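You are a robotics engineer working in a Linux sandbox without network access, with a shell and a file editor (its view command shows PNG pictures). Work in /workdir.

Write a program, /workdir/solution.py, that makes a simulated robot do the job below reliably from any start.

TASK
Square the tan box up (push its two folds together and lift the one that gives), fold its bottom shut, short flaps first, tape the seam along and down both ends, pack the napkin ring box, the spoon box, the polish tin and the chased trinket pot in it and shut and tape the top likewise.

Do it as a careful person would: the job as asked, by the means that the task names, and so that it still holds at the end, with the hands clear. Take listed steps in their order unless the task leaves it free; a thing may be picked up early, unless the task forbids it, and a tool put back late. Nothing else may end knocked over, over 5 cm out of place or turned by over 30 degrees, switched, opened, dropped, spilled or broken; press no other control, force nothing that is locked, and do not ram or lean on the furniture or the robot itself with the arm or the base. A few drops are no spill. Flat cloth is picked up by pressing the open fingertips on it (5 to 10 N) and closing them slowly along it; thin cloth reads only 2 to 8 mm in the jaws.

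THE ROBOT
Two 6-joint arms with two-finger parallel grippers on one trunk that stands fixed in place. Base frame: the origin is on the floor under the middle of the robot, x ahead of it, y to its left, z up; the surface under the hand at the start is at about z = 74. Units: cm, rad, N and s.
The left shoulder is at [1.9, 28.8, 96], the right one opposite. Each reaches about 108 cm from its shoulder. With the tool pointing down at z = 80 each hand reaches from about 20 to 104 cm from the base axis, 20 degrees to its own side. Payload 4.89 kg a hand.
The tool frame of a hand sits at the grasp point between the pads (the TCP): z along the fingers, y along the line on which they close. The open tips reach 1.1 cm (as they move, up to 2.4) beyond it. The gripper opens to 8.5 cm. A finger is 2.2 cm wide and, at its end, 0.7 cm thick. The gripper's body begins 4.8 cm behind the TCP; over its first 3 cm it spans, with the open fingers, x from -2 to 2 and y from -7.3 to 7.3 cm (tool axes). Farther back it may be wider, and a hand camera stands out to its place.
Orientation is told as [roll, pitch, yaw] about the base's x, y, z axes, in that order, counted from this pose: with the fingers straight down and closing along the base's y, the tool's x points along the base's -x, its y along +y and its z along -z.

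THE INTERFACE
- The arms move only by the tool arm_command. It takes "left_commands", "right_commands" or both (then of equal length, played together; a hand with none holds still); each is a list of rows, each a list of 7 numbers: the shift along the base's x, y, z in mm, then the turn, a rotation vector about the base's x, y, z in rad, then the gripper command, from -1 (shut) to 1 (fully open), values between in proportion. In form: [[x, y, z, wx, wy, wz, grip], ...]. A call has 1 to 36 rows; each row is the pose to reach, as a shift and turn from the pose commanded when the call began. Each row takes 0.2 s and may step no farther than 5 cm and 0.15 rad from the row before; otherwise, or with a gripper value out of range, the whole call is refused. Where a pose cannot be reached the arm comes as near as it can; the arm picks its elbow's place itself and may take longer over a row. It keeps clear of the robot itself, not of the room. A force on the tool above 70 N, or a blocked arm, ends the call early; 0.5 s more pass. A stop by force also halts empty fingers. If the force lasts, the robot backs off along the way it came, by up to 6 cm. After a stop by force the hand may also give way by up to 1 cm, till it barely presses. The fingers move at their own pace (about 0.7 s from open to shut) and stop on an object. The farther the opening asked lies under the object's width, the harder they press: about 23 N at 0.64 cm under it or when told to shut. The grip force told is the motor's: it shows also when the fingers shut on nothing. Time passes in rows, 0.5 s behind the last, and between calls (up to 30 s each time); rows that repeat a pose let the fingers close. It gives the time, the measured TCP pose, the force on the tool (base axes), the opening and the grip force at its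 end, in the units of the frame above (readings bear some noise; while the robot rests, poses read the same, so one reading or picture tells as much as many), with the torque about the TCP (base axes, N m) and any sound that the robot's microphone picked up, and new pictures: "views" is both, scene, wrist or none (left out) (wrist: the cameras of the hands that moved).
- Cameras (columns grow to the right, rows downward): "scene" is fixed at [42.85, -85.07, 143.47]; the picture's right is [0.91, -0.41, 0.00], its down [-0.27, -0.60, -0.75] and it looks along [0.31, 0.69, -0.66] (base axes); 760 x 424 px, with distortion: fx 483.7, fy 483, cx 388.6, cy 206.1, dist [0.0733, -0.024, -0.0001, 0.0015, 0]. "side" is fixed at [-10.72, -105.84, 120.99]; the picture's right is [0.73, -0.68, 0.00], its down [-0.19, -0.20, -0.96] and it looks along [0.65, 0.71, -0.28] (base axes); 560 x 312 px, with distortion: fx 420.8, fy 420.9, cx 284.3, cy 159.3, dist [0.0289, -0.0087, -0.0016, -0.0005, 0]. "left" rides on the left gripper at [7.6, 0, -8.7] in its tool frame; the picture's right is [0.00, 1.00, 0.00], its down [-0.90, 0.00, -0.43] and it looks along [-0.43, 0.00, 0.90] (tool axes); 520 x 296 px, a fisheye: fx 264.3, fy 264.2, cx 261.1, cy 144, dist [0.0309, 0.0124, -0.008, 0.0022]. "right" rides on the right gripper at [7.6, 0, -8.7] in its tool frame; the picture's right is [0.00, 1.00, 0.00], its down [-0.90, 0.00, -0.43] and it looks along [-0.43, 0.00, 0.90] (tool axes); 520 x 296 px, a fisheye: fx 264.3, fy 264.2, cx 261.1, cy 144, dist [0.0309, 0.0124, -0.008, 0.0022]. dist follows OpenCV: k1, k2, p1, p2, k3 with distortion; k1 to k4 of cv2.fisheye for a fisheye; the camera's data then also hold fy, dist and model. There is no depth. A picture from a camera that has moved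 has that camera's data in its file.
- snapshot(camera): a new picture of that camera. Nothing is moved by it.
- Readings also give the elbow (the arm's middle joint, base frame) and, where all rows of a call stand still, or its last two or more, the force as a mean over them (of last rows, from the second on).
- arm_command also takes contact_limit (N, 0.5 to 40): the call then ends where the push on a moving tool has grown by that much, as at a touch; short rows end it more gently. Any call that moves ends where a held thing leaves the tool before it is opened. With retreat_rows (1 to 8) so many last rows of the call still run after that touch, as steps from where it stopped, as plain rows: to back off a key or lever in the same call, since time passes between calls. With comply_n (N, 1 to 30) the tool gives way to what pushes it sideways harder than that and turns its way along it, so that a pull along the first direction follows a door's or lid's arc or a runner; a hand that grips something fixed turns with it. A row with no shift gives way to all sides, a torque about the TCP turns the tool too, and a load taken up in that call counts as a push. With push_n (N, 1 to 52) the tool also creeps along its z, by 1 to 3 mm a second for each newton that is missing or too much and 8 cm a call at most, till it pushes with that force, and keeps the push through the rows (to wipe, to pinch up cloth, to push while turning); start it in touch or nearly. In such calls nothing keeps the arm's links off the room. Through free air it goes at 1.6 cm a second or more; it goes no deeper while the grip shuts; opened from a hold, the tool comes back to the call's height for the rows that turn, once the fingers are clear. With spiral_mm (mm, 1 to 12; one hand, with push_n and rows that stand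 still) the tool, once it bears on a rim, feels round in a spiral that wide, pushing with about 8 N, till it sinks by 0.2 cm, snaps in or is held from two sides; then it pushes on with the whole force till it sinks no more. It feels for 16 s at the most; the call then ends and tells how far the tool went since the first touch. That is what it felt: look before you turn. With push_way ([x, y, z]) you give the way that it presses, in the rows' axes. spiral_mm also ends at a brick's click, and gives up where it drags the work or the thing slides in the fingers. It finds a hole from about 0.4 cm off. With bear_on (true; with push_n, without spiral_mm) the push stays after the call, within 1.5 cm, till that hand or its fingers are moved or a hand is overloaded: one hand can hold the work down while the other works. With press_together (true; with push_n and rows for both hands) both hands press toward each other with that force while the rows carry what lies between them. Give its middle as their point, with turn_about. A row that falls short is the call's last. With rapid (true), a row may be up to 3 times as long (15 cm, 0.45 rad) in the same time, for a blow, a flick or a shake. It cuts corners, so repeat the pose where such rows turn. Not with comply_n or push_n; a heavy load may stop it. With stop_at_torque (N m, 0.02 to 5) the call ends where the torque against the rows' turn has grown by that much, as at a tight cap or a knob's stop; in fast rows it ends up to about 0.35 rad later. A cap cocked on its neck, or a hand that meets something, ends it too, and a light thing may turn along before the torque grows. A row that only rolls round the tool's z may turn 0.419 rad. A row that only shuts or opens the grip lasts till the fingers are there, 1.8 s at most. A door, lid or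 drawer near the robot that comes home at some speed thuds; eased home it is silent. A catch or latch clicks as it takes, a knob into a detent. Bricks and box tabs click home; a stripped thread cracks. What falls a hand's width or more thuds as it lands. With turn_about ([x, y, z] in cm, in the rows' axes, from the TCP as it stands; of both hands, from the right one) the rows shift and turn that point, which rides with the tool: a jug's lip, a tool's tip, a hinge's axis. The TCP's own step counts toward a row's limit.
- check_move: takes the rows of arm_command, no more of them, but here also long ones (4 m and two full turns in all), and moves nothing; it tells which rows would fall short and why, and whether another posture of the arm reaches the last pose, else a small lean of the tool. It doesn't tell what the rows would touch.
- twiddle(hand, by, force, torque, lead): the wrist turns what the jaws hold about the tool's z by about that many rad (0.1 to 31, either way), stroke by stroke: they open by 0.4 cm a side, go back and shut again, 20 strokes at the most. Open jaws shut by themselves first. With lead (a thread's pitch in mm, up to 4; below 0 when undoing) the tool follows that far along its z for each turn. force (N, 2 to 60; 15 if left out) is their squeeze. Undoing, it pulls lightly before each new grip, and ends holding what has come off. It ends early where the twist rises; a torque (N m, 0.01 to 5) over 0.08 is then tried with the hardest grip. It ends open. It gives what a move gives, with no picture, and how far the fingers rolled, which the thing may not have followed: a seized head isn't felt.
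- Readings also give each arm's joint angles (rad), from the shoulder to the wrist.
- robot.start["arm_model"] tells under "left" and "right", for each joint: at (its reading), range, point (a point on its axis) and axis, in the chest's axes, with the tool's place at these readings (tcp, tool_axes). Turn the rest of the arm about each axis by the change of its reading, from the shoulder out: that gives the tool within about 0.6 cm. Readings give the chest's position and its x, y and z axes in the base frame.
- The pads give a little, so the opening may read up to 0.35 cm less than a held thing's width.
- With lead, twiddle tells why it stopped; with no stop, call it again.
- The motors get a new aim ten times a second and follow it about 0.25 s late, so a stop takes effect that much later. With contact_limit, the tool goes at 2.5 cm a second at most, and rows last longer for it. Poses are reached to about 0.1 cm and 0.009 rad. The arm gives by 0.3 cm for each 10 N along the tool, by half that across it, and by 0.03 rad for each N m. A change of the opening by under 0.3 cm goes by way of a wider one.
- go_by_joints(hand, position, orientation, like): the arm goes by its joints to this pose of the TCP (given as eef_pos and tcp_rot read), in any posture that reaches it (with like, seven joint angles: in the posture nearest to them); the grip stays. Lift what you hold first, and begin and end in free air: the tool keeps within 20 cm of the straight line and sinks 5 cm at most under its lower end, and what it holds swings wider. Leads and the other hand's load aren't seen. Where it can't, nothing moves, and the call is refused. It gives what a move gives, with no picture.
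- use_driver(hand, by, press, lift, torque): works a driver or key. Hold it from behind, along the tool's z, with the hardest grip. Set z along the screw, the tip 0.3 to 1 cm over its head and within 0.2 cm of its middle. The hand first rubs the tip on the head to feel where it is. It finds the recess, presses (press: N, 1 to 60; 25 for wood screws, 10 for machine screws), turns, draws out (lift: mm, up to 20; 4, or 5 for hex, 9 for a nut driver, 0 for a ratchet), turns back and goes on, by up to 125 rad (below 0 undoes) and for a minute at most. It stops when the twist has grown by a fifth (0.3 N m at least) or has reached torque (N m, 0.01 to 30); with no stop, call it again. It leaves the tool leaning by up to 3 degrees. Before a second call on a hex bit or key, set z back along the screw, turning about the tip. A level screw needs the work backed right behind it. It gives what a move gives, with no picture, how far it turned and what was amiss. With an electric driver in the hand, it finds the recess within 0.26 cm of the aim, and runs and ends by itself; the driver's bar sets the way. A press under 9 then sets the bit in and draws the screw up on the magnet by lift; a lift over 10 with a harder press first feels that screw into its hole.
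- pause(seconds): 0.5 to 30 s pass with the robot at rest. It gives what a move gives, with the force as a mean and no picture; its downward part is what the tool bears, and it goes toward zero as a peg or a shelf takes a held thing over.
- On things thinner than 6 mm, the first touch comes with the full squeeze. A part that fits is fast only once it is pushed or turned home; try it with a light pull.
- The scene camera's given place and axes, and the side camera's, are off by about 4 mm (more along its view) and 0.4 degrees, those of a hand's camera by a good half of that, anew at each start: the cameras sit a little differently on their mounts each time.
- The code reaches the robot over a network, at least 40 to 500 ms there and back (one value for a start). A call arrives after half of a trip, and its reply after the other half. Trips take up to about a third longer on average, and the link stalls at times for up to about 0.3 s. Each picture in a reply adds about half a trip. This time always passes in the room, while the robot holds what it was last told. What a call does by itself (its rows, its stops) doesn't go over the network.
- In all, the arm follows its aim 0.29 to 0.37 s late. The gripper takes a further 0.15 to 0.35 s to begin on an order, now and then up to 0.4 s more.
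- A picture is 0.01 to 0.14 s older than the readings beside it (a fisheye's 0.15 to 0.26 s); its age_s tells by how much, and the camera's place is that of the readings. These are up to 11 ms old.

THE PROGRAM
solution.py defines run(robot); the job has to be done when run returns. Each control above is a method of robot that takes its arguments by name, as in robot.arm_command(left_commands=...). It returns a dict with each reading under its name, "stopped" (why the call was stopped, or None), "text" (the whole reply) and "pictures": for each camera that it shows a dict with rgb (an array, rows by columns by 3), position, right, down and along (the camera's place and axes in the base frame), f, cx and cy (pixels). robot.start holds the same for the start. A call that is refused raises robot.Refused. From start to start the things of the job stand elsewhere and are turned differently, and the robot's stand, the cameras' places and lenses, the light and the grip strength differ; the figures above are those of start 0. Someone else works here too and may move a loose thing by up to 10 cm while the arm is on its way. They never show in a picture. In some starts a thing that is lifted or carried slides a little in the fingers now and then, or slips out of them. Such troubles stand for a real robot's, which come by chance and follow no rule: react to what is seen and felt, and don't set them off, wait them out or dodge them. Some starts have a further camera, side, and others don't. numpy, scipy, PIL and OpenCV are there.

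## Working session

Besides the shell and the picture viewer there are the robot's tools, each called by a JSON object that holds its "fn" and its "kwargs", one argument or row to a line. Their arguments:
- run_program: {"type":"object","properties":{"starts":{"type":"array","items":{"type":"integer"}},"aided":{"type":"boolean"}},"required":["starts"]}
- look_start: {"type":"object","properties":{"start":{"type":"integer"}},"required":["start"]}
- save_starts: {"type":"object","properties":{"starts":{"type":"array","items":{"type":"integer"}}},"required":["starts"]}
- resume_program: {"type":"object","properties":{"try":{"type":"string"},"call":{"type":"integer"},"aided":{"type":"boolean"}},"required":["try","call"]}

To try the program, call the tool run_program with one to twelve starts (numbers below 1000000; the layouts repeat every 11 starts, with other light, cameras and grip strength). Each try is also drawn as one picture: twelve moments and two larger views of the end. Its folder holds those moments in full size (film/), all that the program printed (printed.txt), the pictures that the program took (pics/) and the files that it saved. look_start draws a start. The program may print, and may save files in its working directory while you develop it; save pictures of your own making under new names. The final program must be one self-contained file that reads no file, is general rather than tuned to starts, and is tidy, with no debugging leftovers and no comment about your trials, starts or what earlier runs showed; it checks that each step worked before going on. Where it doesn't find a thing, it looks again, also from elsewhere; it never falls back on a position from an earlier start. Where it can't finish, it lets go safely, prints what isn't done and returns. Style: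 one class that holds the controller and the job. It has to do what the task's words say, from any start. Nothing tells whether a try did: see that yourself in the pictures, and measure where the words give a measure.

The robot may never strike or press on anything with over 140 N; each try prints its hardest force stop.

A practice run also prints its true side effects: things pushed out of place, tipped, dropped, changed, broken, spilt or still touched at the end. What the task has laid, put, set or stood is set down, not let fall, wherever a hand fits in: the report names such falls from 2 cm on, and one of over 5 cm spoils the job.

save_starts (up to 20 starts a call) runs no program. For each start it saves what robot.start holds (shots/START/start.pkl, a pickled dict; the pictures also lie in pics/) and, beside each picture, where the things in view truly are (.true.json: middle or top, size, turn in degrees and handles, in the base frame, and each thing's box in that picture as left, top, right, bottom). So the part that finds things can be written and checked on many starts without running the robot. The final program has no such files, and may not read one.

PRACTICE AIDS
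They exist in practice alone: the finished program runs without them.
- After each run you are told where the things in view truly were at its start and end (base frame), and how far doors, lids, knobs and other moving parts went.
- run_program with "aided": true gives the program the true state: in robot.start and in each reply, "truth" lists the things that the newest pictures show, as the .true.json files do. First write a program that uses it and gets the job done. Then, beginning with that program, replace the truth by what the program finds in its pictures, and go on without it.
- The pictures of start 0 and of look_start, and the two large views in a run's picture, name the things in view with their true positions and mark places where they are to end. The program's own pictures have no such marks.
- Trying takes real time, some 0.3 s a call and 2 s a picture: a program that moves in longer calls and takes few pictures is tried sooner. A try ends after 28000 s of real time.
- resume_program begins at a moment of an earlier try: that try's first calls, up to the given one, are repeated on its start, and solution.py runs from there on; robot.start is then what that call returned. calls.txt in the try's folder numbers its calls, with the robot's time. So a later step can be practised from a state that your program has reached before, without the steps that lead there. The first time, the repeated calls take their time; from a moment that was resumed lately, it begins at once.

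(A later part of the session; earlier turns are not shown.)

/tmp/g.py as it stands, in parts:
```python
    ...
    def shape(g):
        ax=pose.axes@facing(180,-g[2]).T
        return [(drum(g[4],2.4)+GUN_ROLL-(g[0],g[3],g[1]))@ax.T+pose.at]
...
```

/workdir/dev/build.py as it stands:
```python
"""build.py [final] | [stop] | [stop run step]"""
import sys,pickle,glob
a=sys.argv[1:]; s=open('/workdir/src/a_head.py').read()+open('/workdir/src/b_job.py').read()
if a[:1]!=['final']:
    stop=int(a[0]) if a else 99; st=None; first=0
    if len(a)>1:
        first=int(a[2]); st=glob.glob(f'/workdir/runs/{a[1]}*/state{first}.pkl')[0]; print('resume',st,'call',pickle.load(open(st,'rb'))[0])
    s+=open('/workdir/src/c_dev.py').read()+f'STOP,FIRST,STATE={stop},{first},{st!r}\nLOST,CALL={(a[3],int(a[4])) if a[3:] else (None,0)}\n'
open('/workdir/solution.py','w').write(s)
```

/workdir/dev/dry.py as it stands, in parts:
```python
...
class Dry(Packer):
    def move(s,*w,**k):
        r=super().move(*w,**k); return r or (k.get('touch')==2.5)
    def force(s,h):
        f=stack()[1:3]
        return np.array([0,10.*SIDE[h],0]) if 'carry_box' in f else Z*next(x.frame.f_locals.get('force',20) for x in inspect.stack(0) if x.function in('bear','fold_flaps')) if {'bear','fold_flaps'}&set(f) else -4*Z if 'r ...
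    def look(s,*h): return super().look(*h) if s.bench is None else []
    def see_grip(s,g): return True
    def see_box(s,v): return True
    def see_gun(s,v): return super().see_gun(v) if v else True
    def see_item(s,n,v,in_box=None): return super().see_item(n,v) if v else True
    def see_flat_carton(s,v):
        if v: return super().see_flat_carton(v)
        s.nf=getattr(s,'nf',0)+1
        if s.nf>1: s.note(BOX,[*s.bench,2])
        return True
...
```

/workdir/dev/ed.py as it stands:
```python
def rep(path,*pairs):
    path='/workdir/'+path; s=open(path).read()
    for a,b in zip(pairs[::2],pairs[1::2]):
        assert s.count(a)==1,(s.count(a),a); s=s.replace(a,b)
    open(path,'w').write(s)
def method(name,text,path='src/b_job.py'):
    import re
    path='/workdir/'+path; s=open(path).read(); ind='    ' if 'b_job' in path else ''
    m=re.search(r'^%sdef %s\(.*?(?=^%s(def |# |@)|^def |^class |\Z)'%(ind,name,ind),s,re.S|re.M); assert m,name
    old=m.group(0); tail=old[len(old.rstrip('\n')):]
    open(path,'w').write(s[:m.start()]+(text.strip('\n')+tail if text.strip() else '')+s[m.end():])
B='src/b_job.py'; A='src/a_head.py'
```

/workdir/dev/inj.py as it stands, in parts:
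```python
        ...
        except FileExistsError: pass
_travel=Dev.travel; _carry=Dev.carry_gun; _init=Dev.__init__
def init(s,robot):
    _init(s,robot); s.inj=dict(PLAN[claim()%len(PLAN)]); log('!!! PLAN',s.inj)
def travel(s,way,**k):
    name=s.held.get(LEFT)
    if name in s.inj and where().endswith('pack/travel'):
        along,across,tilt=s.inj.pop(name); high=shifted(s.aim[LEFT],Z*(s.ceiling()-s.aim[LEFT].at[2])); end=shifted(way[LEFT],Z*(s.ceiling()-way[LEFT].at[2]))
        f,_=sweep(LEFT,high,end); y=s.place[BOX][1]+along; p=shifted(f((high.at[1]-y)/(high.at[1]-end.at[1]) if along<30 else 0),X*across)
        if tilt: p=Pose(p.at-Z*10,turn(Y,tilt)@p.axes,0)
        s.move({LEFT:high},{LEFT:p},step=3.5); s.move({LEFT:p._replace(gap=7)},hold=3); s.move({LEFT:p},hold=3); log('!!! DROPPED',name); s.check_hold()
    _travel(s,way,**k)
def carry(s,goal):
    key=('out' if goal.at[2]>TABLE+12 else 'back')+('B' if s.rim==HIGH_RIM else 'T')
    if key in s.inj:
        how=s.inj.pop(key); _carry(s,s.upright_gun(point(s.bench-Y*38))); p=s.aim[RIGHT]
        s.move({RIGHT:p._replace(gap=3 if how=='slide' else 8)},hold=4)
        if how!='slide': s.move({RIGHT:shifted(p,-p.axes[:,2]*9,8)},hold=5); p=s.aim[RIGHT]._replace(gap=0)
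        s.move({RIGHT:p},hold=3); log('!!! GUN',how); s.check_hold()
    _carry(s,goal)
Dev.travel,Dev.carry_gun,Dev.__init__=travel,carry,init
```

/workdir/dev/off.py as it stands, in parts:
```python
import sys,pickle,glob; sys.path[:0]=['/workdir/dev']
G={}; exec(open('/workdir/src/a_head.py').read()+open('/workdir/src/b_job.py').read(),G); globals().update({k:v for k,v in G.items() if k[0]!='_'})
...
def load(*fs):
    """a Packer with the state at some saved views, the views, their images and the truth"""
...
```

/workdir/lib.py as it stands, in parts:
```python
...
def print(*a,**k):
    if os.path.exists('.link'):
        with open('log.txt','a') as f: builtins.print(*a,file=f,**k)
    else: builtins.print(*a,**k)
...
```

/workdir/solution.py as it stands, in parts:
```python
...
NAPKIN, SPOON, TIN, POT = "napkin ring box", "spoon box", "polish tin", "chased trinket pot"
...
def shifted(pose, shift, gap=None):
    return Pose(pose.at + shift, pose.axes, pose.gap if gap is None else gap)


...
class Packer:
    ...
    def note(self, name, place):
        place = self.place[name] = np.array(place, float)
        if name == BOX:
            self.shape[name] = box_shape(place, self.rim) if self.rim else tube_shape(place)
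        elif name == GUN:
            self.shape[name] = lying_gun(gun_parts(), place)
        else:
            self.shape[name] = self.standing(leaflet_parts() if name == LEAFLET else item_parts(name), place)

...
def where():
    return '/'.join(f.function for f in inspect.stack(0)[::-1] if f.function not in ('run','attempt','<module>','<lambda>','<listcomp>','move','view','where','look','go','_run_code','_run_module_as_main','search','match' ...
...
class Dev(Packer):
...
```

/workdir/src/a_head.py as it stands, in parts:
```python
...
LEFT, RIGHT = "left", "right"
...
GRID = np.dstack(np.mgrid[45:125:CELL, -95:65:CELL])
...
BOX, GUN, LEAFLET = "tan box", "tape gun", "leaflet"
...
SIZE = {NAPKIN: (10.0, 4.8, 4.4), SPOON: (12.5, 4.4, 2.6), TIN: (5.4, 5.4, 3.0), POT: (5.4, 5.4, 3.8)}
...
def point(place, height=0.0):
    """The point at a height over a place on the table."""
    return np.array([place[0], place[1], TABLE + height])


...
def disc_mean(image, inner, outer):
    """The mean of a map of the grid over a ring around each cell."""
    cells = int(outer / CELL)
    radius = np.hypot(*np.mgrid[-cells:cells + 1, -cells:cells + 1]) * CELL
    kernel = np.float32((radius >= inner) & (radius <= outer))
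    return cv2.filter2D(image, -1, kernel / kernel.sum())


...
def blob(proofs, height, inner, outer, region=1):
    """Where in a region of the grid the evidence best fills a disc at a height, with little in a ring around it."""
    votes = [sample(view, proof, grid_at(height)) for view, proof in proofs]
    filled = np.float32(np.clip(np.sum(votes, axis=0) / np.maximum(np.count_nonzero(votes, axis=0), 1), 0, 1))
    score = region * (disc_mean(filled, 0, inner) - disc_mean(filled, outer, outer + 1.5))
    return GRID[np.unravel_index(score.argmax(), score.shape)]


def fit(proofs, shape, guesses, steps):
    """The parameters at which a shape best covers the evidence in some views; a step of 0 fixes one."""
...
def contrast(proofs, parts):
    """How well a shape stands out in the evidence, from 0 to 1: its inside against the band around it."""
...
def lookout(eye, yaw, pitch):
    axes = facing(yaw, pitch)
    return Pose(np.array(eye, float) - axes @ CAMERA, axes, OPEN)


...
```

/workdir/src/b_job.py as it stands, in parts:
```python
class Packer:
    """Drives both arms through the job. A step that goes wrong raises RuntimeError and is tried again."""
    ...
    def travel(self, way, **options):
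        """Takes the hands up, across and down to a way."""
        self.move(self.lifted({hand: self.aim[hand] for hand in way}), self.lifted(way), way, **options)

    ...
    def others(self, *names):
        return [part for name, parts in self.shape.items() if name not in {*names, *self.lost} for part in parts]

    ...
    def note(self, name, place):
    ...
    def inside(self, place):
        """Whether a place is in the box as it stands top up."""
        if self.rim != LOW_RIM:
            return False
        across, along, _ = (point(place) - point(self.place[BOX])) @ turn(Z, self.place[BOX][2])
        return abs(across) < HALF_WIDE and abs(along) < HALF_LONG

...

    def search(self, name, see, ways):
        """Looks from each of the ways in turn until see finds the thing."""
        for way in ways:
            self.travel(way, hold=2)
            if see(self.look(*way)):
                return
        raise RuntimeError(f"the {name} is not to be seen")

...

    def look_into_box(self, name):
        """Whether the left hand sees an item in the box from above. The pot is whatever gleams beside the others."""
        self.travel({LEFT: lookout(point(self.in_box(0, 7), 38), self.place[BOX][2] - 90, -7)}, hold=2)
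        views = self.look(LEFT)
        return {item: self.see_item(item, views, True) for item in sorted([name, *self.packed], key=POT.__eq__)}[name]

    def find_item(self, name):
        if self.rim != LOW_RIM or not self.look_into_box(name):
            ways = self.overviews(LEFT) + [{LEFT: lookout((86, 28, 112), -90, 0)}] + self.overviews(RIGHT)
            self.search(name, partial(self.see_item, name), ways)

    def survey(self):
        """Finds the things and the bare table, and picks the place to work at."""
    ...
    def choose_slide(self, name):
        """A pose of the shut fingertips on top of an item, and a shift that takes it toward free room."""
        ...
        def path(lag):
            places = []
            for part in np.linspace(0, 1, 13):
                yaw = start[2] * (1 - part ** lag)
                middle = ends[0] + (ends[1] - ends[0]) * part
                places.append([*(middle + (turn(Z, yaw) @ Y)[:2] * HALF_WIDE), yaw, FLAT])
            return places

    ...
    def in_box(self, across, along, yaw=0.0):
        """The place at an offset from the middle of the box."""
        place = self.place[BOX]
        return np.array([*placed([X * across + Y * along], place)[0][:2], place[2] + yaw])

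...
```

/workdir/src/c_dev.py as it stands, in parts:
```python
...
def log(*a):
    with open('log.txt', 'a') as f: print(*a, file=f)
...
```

View /tmp/t.png

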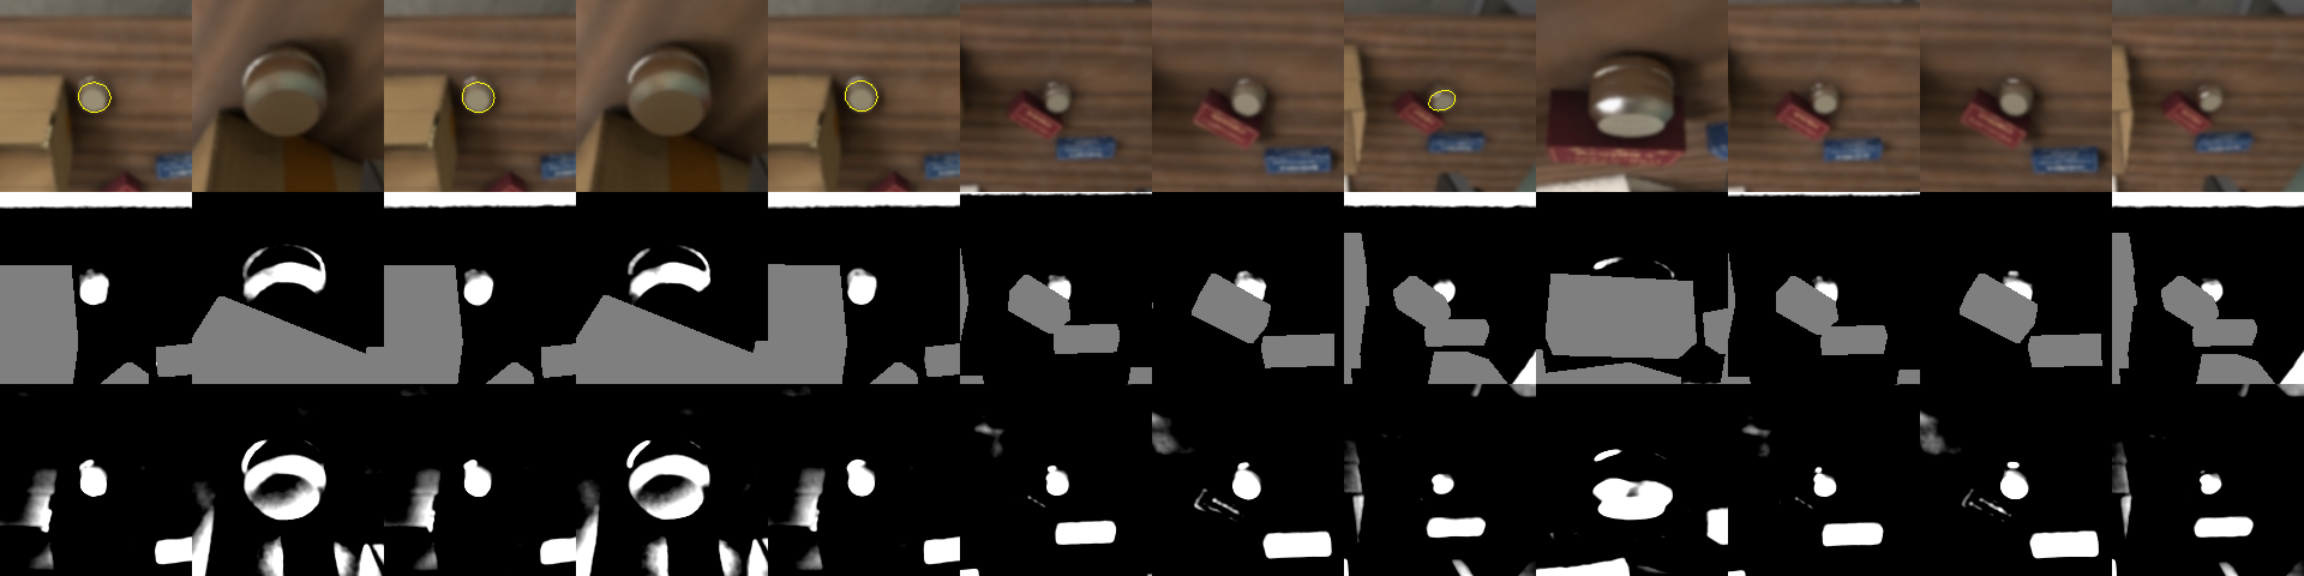

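```bash
cd /workdir && cat > /tmp/e.py <<'EOF'
import sys; sys.path.insert(0,'/workdir/dev')
from ed import *
rep(A,'disc_mean(filled, 0, inner) - disc_mean(filled, outer, outer + 1.5))','disc_mean(filled, 0, inner) - 2 * disc_mean(filled, outer, outer + 1.5))')
method('look_into_box','''
    def look_into_box(self, name):
        """Whether the left hand sees an item in the box from above."""
        self.travel({LEFT: lookout(point(self.in_box(0, 7), 38), self.place[BOX][2] - 90, -7)}, hold=2)
        return self.see_among_others(name, self.look(LEFT), True)
''')
rep(B,'''    def search(self, name, see, ways):''','''    def see_among_others(self, name, views, in_box=False):
        """Finds an item, and its neighbours anew. The pot comes last, as what gleams beside the others."""
        items = [item for item in SIZE if item == name or (item in self.packed) == in_box]
        return {item: self.see_item(item, views, in_box) for item in items}[name]

    def search(self, name, see, ways):''','self.search(name, partial(self.see_item, name), ways)','self.search(name, partial(self.see_among_others, name), ways)')
EOF
python3 /tmp/e.py; cat > dev/reg.py <<'EOF'
"""perception of the items and the gun over saved views"""
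import sys,re; sys.path.insert(0,'/workdir/dev')
from off import *
def match(s,name,proofs,shape,guesses,steps,least=.55):
    p=fit(proofs,shape,guesses,steps); c=contrast(proofs,shape(p)); s.res.append((name,p,c,c>least))
    if c>least: s.note(name,p); s.lost.discard(name)
    return c>least
Packer.match=match
for pat in sys.argv[1:]:
  for d in sorted(glob.glob(f'/workdir/runs/{pat}*')):
    seen={}; last=0
    for l in open(d+'/log.txt'):
        if m:=re.match(r'(\d+) \[',l): last=int(m[1])
        if m:=re.match(r'   SEE (.*?) \[(.*?)\] c=(\S+)',l): seen.setdefault(last+1,{})[m[1]]=(np.array(m[2].split(),float),float(m[3]))
    n=0
    for k,S in seen.items():
        fs=[f[14:-4] for f in glob.glob(f'{d}/v{k:03d}*.pkl')+glob.glob(f'{d}/v{k+1:03d}*.pkl')]
        w=pickle.load(open('/workdir/runs/'+fs[0]+'.pkl','rb'))['where']
        if w.endswith('find_box'): continue
        j,V,I,T=load(*fs); j.res=[]; name=list(S)[-1]
        if w=='survey':
            j.table=np.ones(GRID.shape[:2],np.uint8); j.travel=lambda *a,**k:0; j.look=lambda *a:V
            try: j.survey()
            except RuntimeError as e: print(e)
        elif name==BOX: j.see_flat_carton(V)
        elif name==GUN: j.see_gun(V)
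        elif w.endswith('pick') or w.endswith('slide'): j.see_item(name,V,j.inside(j.place[name]))
        else:
            name=next((q for q in S if q not in j.packed),name); j.lost={name} if 'take_stock' in w else set(); j.see_among_others(name,V,'look_into' in w)
        for name,p,c,ok in j.res:
            n+=1; t=T.get(name) if name in SIZE else None; old=S.get(name)
            e=np.hypot(*(p[:2]-t['centre'][:2])) if t else 0; there=t and j.inside(t['centre'])==('look_into' in w)
            if ok and e>1.3 or old and (abs(c-old[1])>.08 and max(c,old[1])>.35 or ok and np.hypot(*(p[:2]-old[0][:2]))>.5 and name!=BOX) or not old and (ok and not t or there and not ok):
                print(fs[0],w,name,ok,p.round(1),round(c,2),'old',old,'true',t and (t['centre'],t['tilt']),flush=True)
    print(d[14:],n,'fits',flush=True)
EOF
export OMP_NUM_THREADS=1; python3 dev/reg.py 042 > /tmp/r1.txt 2>&1 & python3 dev/reg.py 041 > /tmp/r2.txt 2>&1; wait; cat /tmp/r1.txt /tmp/r2.txt
```

```text
042_start11 34 fits
042_start12 19 fits
042_start13 19 fits
042_start14/v248_left take_stock/find_item chased trinket pot True [77.6 22.5  0. ] 0.88 old (array([ 49.38, -39.74,   0.  ]), 0.0) true ([77.8, 22.7, 75.9], 180)
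042_start14/v250_left take_stock/find_item chased trinket pot True [77.1 22.9  0. ] 0.84 old (array([ 57.43, -16.01,   0.  ]), 0.18) true ([77.8, 22.7, 75.9], 180)
042_start14/v258_left pack/park/pick/find_item chased trinket pot True [77.9 22.4  0. ] 0.88 old (array([ 96.01, -82.35,   0.  ]), 0.39) true ([77.8, 22.7, 75.9], 180)
042_start14/v260_left pack/park/pick/find_item chased trinket pot True [78.  22.7  0. ] 0.84 old (array([123.49, -79.26,   0.  ]), 0.43) true ([77.8, 22.7, 75.9], 180)
042_start14/v262_left pack/park/pick/find_item chased trinket pot True [77.9 22.6  0. ] 0.9 old (array([ 69.56, -85.17,   0.  ]), 0.34) true ([77.8, 22.7, 75.9], 180)
042_start14/v270_left pack/park/pick/find_item chased trinket pot True [77.9 22.4  0. ] 0.88 old (array([ 96.51, -82.73,   0.  ]), 0.37) true ([77.8, 22.7, 75.9], 180)
042_start14/v272_left pack/park/pick/find_item chased trinket pot True [77.8 22.9  0. ] 0.77 old (array([122.41, -78.43,   0.  ]), 0.48) true ([77.8, 22.7, 75.9], 180)
042_start14/v280_left pack/park/pick/find_item chased trinket pot True [77.7 22.4  0. ] 0.87 old (array([ 49.4 , -41.17,   0.  ]), 0.0) true ([77.8, 22.7, 75.9], 180)
042_start14/v282_left pack/park/pick/find_item chased trinket pot True [77.7 22.7  0. ] 0.85 old (array([123.96, -79.03,   0.  ]), 0.41) true ([77.8, 22.7, 75.9], 180)
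042_start14/v290_left pack/park/pick/find_item chased trinket pot True [78.2 22.5  0. ] 0.87 old (array([ 95.25, -82.26,   0.  ]), 0.41) true ([77.8, 22.7, 75.9], 180)
042_start14/v292_left pack/park/pick/find_item chased trinket pot True [77.6 22.7  0. ] 0.85 old (array([ 57.28, -16.15,   0.  ]), 0.15) true ([77.8, 22.7, 75.9], 180)
042_start14/v300_left pack/park/pick/find_item chased trinket pot True [78.3 22.4  0. ] 0.9 old (array([ 94.88, -82.12,   0.  ]), 0.43) true ([77.8, 22.7, 75.9], 180)
042_start14/v302_left pack/park/pick/find_item chased trinket pot True [77.6 22.8  0. ] 0.85 old (array([ 57.49, -16.16,   0.  ]), 0.18) true ([77.8, 22.7, 75.9], 180)
042_start14/v310_left pack/park/pick/find_item chased trinket pot True [77.8 22.6  0. ] 0.83 old (array([ 96.05, -82.24,   0.  ]), 0.43) true ([77.8, 22.7, 75.9], 180)
042_start14/v312_left pack/park/pick/find_item chased trinket pot True [77.6 22.8  0. ] 0.87 old (array([ 56.86, -16.53,   0.  ]), 0.02) true ([77.8, 22.7, 75.9], 180)
042_start14/v320_left pack/park/pick/find_item chased trinket pot True [77.9 22.6  0. ] 0.86 old (array([ 96.6 , -83.14,   0.  ]), 0.32) true ([77.8, 22.7, 75.9], 180)
042_start14/v322_left pack/park/pick/find_item chased trinket pot True [77.8 22.8  0. ] 0.84 old (array([123.21, -79.33,   0.  ]), 0.42) true ([77.8, 22.7, 75.9], 180)
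042_start14/v324_left pack/park/pick/find_item chased trinket pot True [77.9 22.5  0. ] 0.92 old (array([ 69.45, -85.03,   0.  ]), 0.37) true ([77.8, 22.7, 75.9], 180)
042_start14/v336_left pack/park/pick/find_item chased trinket pot True [78.  22.4  0. ] 0.85 old (array([ 95.64, -82.37,   0.  ]), 0.4) true ([77.8, 22.7, 75.9], 180)
042_start14/v338_left pack/park/pick/find_item chased trinket pot True [77.8 22.8  0. ] 0.88 old (array([ 57.44, -16.89,   0.  ]), 0.2) true ([77.8, 22.7, 75.9], 180)
042_start14/v340_left pack/park/pick/find_item chased trinket pot True [78.  22.4  0. ] 0.91 old (array([ 43.84, -58.71,   0.  ]), 0.0) true ([77.8, 22.7, 75.9], 180)
042_start14/v348_left pack/park/pick/find_item chased trinket pot True [77.6 22.6  0. ] 0.84 old (array([ 96.13, -82.55,   0.  ]), 0.38) true ([77.8, 22.7, 75.9], 180)
042_start14/v350_left pack/park/pick/find_item chased trinket pot True [77.8 22.7  0. ] 0.86 old (array([123.75, -79.39,   0.  ]), 0.41) true ([77.8, 22.7, 75.9], 180)
042_start14/v352_left pack/park/pick/find_item chased trinket pot True [78.1 22.4  0. ] 0.91 old (array([ 44.01, -62.25,   0.  ]), 0.0) true ([77.8, 22.7, 75.9], 180)
042_start14/v360_left pack/park/pick/find_item chased trinket pot True [77.8 22.5  0. ] 0.89 old (array([ 50.41, -40.01,   0.  ]), 0.0) true ([77.8, 22.7, 75.9], 180)
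042_start14/v362_left pack/park/pick/find_item chased trinket pot True [77.7 22.7  0. ] 0.86 old (array([ 57.01, -16.15,   0.  ]), 0.06) true ([77.8, 22.7, 75.9], 180)
042_start14/v364_left pack/park/pick/find_item chased trinket pot True [78.1 22.5  0. ] 0.9 old (array([ 70.02, -84.95,   0.  ]), 0.36) true ([77.8, 22.7, 75.9], 180)
042_start14/v368_left pack/park/pick chased trinket pot False [60.3 12.9  0. ] 0.16 old (array([122.52,  11.86,   0.  ]), 0.38) true ([77.8, 22.7, 75.9], 180)
042_start14/v372_left pack/park/pick/find_item chased trinket pot True [77.9 22.4  0. ] 0.88 old (array([ 96.13, -82.46,   0.  ]), 0.4) true ([77.8, 22.7, 75.9], 180)
042_start14/v374_left pack/park/pick/find_item chased trinket pot True [77.7 22.7  0. ] 0.85 old (array([ 57.02, -16.57,   0.  ]), 0.07) true ([77.8, 22.7, 75.9], 180)
042_start14/v382_left pack/park/pick/find_item chased trinket pot True [77.7 22.5  0. ] 0.9 old (array([ 96.  , -82.44,   0.  ]), 0.39) true ([77.8, 22.7, 75.9], 180)
042_start14/v384_left pack/park/pick/find_item chased trinket pot True [77.7 22.7  0. ] 0.83 old (array([ 57.09, -16.72,   0.  ]), 0.09) true ([77.8, 22.7, 75.9], 180)
042_start14/v392_left pack/park/pick/find_item chased trinket pot True [78.  22.4  0. ] 0.86 old (array([ 95.82, -82.41,   0.  ]), 0.4) true ([77.8, 22.7, 75.9], 180)
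042_start14/v394_left pack/park/pick/find_item chased trinket pot True [77.7 22.7  0. ] 0.84 old (array([ 57.09, -16.09,   0.  ]), 0.06) true ([77.8, 22.7, 75.9], 180)
042_start14/v396_left pack/park/pick/find_item chased trinket pot True [78.1 22.5  0. ] 0.9 old (array([ 69.65, -85.17,   0.  ]), 0.35) true ([77.8, 22.7, 75.9], 180)
042_start14/v404_left pack/park/pick/find_item chased trinket pot True [77.7 22.4  0. ] 0.87 old (array([ 96.23, -82.25,   0.  ]), 0.41) true ([77.8, 22.7, 75.9], 180)
042_start14/v406_left pack/park/pick/find_item chased trinket pot True [77.4 22.9  0. ] 0.86 old (array([ 57.5 , -16.52,   0.  ]), 0.24) true ([77.8, 22.7, 75.9], 180)
042_start14/v408_left pack/park/pick/find_item chased trinket pot True [77.8 22.6  0. ] 0.91 old (array([ 71.  , -84.74,   0.  ]), 0.38) true ([77.8, 22.7, 75.9], 180)
042_start14/v420_left pack/park/pick/find_item chased trinket pot True [77.7 22.5  0. ] 0.87 old (array([ 96.67, -82.26,   0.  ]), 0.4) true ([77.8, 22.7, 75.9], 180)
042_start14/v422_left pack/park/pick/find_item chased trinket pot True [77.6 22.7  0. ] 0.83 old (array([ 57.53, -16.71,   0.  ]), 0.23) true ([77.8, 22.7, 75.9], 180)
042_start14/v424_left pack/park/pick/find_item chased trinket pot True [78.1 22.5  0. ] 0.91 old (array([ 68.81, -84.6 ,   0.  ]), 0.39) true ([77.8, 22.7, 75.9], 180)
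042_start14/v428_left pack/park/pick chased trinket pot False [60.2 12.5  0. ] 0.16 old (array([122.32,  11.26,   0.  ]), 0.39) true ([77.8, 22.7, 75.9], 180)
042_start14/v432_left pack/park/pick/find_item chased trinket pot True [78.2 22.3  0. ] 0.86 old (array([ 96.88, -82.25,   0.  ]), 0.4) true ([77.8, 22.7, 75.9], 180)
042_start14/v434_left pack/park/pick/find_item chased trinket pot True [77.8 22.6  0. ] 0.84 old (array([122.9, -79. ,   0. ]), 0.46) true ([77.8, 22.7, 75.9], 180)
042_start14/v436_left pack/park/pick/find_item chased trinket pot True [78.  22.4  0. ] 0.92 old (array([ 69.12, -84.92,   0.  ]), 0.35) true ([77.8, 22.7, 75.9], 180)
042_start14/v444_left pack/park/pick/find_item chased trinket pot True [78.  22.4  0. ] 0.86 old (array([ 97.33, -82.47,   0.  ]), 0.38) true ([77.8, 22.7, 75.9], 180)
042_start14/v446_left pack/park/pick/find_item chased trinket pot True [77.8 22.9  0. ] 0.85 old (array([ 57.01, -16.64,   0.  ]), 0.05) true ([77.8, 22.7, 75.9], 180)
042_start14/v448_left pack/park/pick/find_item chased trinket pot True [78.1 22.6  0. ] 0.92 old (array([ 44.41, -61.33,   0.  ]), 0.0) true ([77.8, 22.7, 75.9], 180)
042_start14/v456_left pack/park/pick/find_item chased trinket pot True [77.8 22.7  0. ] 0.87 old (array([ 49.9 , -40.51,   0.  ]), 0.0) true ([77.8, 22.7, 75.9], 180)
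042_start14/v458_left pack/park/pick/find_item chased trinket pot True [77.7 22.7  0. ] 0.85 old (array([124.  , -78.91,   0.  ]), 0.43) true ([77.8, 22.7, 75.9], 180)
042_start14/v460_left pack/park/pick/find_item chased trinket pot True [78.1 22.5  0. ] 0.93 old (array([ 44.05, -60.76,   0.  ]), 0.0) true ([77.8, 22.7, 75.9], 180)
042_start14/v468_left pack/park/pick/find_item chased trinket pot True [77.9 22.4  0. ] 0.87 old (array([ 97.14, -82.42,   0.  ]), 0.37) true ([77.8, 22.7, 75.9], 180)
042_start14/v470_left pack/park/pick/find_item chased trinket pot True [77.7 22.8  0. ] 0.86 old (array([ 56.92, -16.97,   0.  ]), 0.02) true ([77.8, 22.7, 75.9], 180)
042_start14/v478_left pack/park/pick/find_item chased trinket pot True [77.8 22.6  0. ] 0.89 old (array([ 49.89, -40.46,   0.  ]), 0.0) true ([77.8, 22.7, 75.9], 180)
042_start14/v480_left pack/park/pick/find_item chased trinket pot True [77.7 22.7  0. ] 0.84 old (array([ 57.4 , -17.55,   0.  ]), 0.18) true ([77.8, 22.7, 75.9], 180)
042_start14/v488_left pack/park/pick/find_item chased trinket pot True [77.8 22.3  0. ] 0.86 old (array([ 96.06, -82.73,   0.  ]), 0.37) true ([77.8, 22.7, 75.9], 180)
042_start14/v490_left pack/park/pick/find_item chased trinket pot True [77.8 22.6  0. ] 0.85 old (array([124.35, -78.85,   0.  ]), 0.35) true ([77.8, 22.7, 75.9], 180)
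042_start14/v502_left pack/park/pick/find_item chased trinket pot True [78.1 22.5  0. ] 0.88 old (array([ 94.29, -82.65,   0.  ]), 0.38) true ([77.8, 22.7, 75.9], 180)
042_start14/v504_left pack/park/pick/find_item chased trinket pot True [77.5 22.6  0. ] 0.85 old (array([122.92, -78.56,   0.  ]), 0.47) true ([77.8, 22.7, 75.9], 180)
042_start14/v512_left pack/park/pick/find_item chased trinket pot True [77.8 22.5  0. ] 0.88 old (array([ 50.13, -40.33,   0.  ]), 0.0) true ([77.8, 22.7, 75.9], 180)
042_start14/v514_left pack/park/pick/find_item chased trinket pot True [77.6 22.8  0. ] 0.83 old (array([ 57.  , -15.48,   0.  ]), 0.07) true ([77.8, 22.7, 75.9], 180)
042_start14/v516_left pack/park/pick/find_item chased trinket pot True [78.1 22.5  0. ] 0.9 old (array([ 44.03, -60.16,   0.  ]), 0.0) true ([77.8, 22.7, 75.9], 180)
042_start14/v520_left pack/park/pick chased trinket pot False [115.9  14.1   0. ] 0.47 old (array([118.17,  13.2 ,   0.  ]), 0.39) true ([77.8, 22.7, 75.9], 180)
042_start14/v524_left pack/park/pick/find_item chased trinket pot True [77.9 22.4  0. ] 0.85 old (array([ 96.03, -82.43,   0.  ]), 0.39) true ([77.8, 22.7, 75.9], 180)
042_start14/v526_left pack/park/pick/find_item chased trinket pot True [77.6 22.7  0. ] 0.89 old (array([ 57.41, -16.4 ,   0.  ]), 0.16) true ([77.8, 22.7, 75.9], 180)
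042_start14/v534_left pack/park/pick/find_item chased trinket pot True [77.8 22.5  0. ] 0.87 old (array([ 95.71, -82.14,   0.  ]), 0.44) true ([77.8, 22.7, 75.9], 180)
042_start14/v536_left pack/park/pick/find_item chased trinket pot True [77.8 22.7  0. ] 0.87 old (array([ 57.09, -16.43,   0.  ]), 0.09) true ([77.8, 22.7, 75.9], 180)
042_start14/v544_left pack/park/pick/find_item chased trinket pot True [77.9 22.4  0. ] 0.89 old (array([ 49.39, -40.5 ,   0.  ]), 0.0) true ([77.8, 22.7, 75.9], 180)
042_start14/v546_left pack/park/pick/find_item chased trinket pot True [77.6 22.8  0. ] 0.86 old (array([124.17, -79.12,   0.  ]), 0.41) true ([77.8, 22.7, 75.9], 180)
042_start14/v554_left pack/park/pick/find_item chased trinket pot True [77.7 22.6  0. ] 0.89 old (array([ 96.02, -82.42,   0.  ]), 0.39) true ([77.8, 22.7, 75.9], 180)
042_start14/v556_left pack/park/pick/find_item chased trinket pot True [77.7 22.6  0. ] 0.88 old (array([123.46, -78.85,   0.  ]), 0.44) true ([77.8, 22.7, 75.9], 180)
042_start14/v564_left pack/park/pick/find_item chased trinket pot True [77.7 22.7  0. ] 0.89 old (array([ 96.77, -82.37,   0.  ]), 0.37) true ([77.8, 22.7, 75.9], 180)
042_start14/v566_left pack/park/pick/find_item chased trinket pot True [77.5 22.7  0. ] 0.87 old (array([124., -80.,   0.]), 0.35) true ([77.8, 22.7, 75.9], 180)
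042_start14/v568_left pack/park/pick/find_item chased trinket pot True [78.  22.4  0. ] 0.92 old (array([ 44.12, -61.6 ,   0.  ]), 0.0) true ([77.8, 22.7, 75.9], 180)
042_start14 409 fits
042_start15 24 fits
042_start16 21 fits
042_start17 192 fits
042_start18/v202_left take_stock/find_item chased trinket pot False [ 90.8 -77.6   0. ] 0.41 old (array([ 50.02, -35.8 ,   0.  ]), 0.0) true ([84.6, -1.2, 75.9], 0)
042_start18 28 fits
042_start19 45 fits
042_start20/v243_left take_stock/find_item/look_into_box spoon box True [68.2 -6.8 82.6] 0.59 old (array([ 61.17, -11.24, 178.78]), 0.39) true ([68.8, -6.3, 78.6], 67)
042_start20/v243_left take_stock/find_item/look_into_box chased trinket pot True [ 69.9 -13.9   0. ] 0.76 old (array([68.62, -2.65,  0.  ]), 0.65) true ([70.4, -14.9, 76.6], 0)
042_start20/v253_right take_stock/find_item napkin ring box False [ 41.7 -94.7  40. ] 0.0 old None true ([91.9, 14.0, 76.2], 0)
042_start20/v255_right take_stock/find_item napkin ring box False [ 45. -95.   0.] 0.0 old None true ([91.9, 14.0, 76.2], 0)
042_start20/v257_right take_stock/find_item napkin ring box False [ 35.9 -88.7  22.7] 0.0 old None true ([91.9, 14.0, 76.2], 0)
042_start20/v263_left take_stock/find_item/look_into_box spoon box True [67.9 -7.  79.7] 0.49 old (array([ 61.37, -11.76,   3.67]), 0.38) true ([68.8, -6.3, 78.6], 67)
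042_start20/v263_left take_stock/find_item/look_into_box chased trinket pot True [ 69.8 -14.    0. ] 0.78 old (array([68.6 , -2.58,  0.  ]), 0.64) true ([70.4, -14.9, 76.6], 0)
042_start20/v273_right take_stock/find_item napkin ring box False [ 41.7 -94.7  40. ] 0.0 old None true ([91.9, 14.0, 76.2], 0)
042_start20/v275_right take_stock/find_item napkin ring box False [ 45. -95.   0.] 0.0 old None true ([91.9, 14.0, 76.2], 0)
042_start20/v277_right take_stock/find_item napkin ring box False [ 34.3 -90.   41.6] 0.0 old None true ([91.9, 14.0, 76.2], 0)
042_start20/v283_left take_stock/find_item/look_into_box spoon box True [67.8 -6.8 85.8] 0.49 old (array([ 61.08, -11.46, 179.95]), 0.4) true ([68.8, -6.3, 78.6], 67)
042_start20/v283_left take_stock/find_item/look_into_box chased trinket pot True [ 69.9 -14.1   0. ] 0.78 old (array([68.65, -2.6 ,  0.  ]), 0.64) true ([70.4, -14.9, 76.6], 0)
042_start20/v287_left pack/park/pick/find_item/look_into_box spoon box True [68. -7. 83.] 0.52 old (array([66.65, -7.02, 74.25]), 0.45) true ([68.8, -6.3, 78.6], 67)
042_start20/v287_left pack/park/pick/find_item/look_into_box chased trinket pot True [ 69.9 -14.1   0. ] 0.74 old (array([68.66, -2.65,  0.  ]), 0.64) true ([70.4, -14.9, 76.6], 0)
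042_start20 61 fits
042_start21 30 fits
042_start23 35 fits
041_start0 38 fits
041_start4 27 fits
041_start5 30 fits
041_start6 28 fits
041_start7 39 fits
041_start8 42 fits
```

```bash
cd /workdir && python3 - <<'EOF'
import sys,re; sys.path.insert(0,'/workdir/dev')
from ed import *
rep(B,'''        place = self.place[name]
        start, shift = self.choose_slide(name)
''','''        place = self.place[name]
        self.lost.add(name)
        start, shift = self.choose_slide(name)
''')
s=open('dev/inj.py').read()
a=s.index('def travel'); b=s.index('def carry')
s=s[:a]+'''def move(s,*w,**k):
    name=s.held.get(LEFT)
    if s.inj.get(name) and where().endswith('pack') and len(w)==3:
        along=s.inj[name][0]; s.inj[name]=s.inj[name][1:]; p=shifted(w[1][LEFT],point(s.in_box(0,along))-point(w[1][LEFT].at))
        _move(s,w[0],w[1],{LEFT:p},step=3.5); _move(s,{LEFT:p._replace(gap=6.5)},hold=4); s.held.pop(LEFT); s.lost.add(name); log('!!! DROPPED',name,along); raise RuntimeError('emulated slip')
    return _move(s,*w,**k)
'''+s[b:]
s=s.replace('_travel=Dev.travel','_move=Dev.move').replace('Dev.travel,Dev.carry_gun,Dev.__init__=travel,','Dev.move,Dev.carry_gun,Dev.__init__=move,')
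open('dev/inj.py','w').write(s)
EOF
python3 dev/build.py && cat dev/inj.py >> solution.py && cat >> solution.py <<'EOF'
PLAN=[{POT:[8],SPOON:[3],TIN:[13.5]},{POT:[-3],TIN:[8],NAPKIN:[3]},{POT:[12.5],SPOON:[15],NAPKIN:[14]},{POT:[10],SPOON:[7]},{TIN:[10],NAPKIN:[8]},{SPOON:[-1],NAPKIN:[5.5]},
{'backB':'drop',SPOON:[10]},{'outB':'slide',NAPKIN:[10.5]},{'outB':'drop','backT':'slide'},{}]
EOF
rm -rf /tmp/inj; mkdir /tmp/inj; for k in 4 5; do python3 dev/dry.py $k > /tmp/dry$k.txt 2>&1 & done; wait; cat /tmp/dry[45].txt
```

```text
start 4
  park napkin ring box [ 78.  18. -90.] -> [ 80.  20. -90.] (0, 20, 0, 0) 0.3s
  park polish tin [65.  3.  0.] -> [90. 16.  0.] (345, 0, 0, 0) 0.3s
The box is packed, and taped at the bottom and the top.
  bench [73. -7.  0.] leaflet [111.55 -14.94   4.35] [68.9 -6.1 90. ] time 814
start 5
  park chased trinket pot [71. 13.  0.] -> [70. 18.  0.] (345, 0, 0, 0) 0.4s
  park spoon box [79. 11. 90.] -> [80. 20. 90.] (180, 0, 0, 0) 0.3s
  park napkin ring box [ 94.   5. 107.] -> [ 92.  12. 107.] (180, 15, 0, 0) 0.3s
  park polish tin [61. -2.  0.] -> [64. 26.  0.] (330, 0, 0, 0) 0.3s
The box is packed, and taped at the bottom and the top.
  bench [73. -7.  0.] leaflet [115.24 -16.93   1.51] [68.9 -6.1 90. ] time 852
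```

```bash
cd /workdir && ls runs | tail -4 && ls /tmp/inj && tail -5 solution.py && python3 -m py_compile solution.py && echo ok
```

```text
042_start19
042_start20
042_start21
042_start23
        s.move({RIGHT:p},hold=3); log('!!! GUN',how); s.check_hold()
    _carry(s,goal)
Dev.move,Dev.carry_gun,Dev.__init__=move,carry,init
PLAN=[{POT:[8],SPOON:[3],TIN:[13.5]},{POT:[-3],TIN:[8],NAPKIN:[3]},{POT:[12.5],SPOON:[15],NAPKIN:[14]},{POT:[10],SPOON:[7]},{TIN:[10],NAPKIN:[8]},{SPOON:[-1],NAPKIN:[5.5]},
{'backB':'drop',SPOON:[10]},{'outB':'slide',NAPKIN:[10.5]},{'outB':'drop','backT':'slide'},{}]
ok
```

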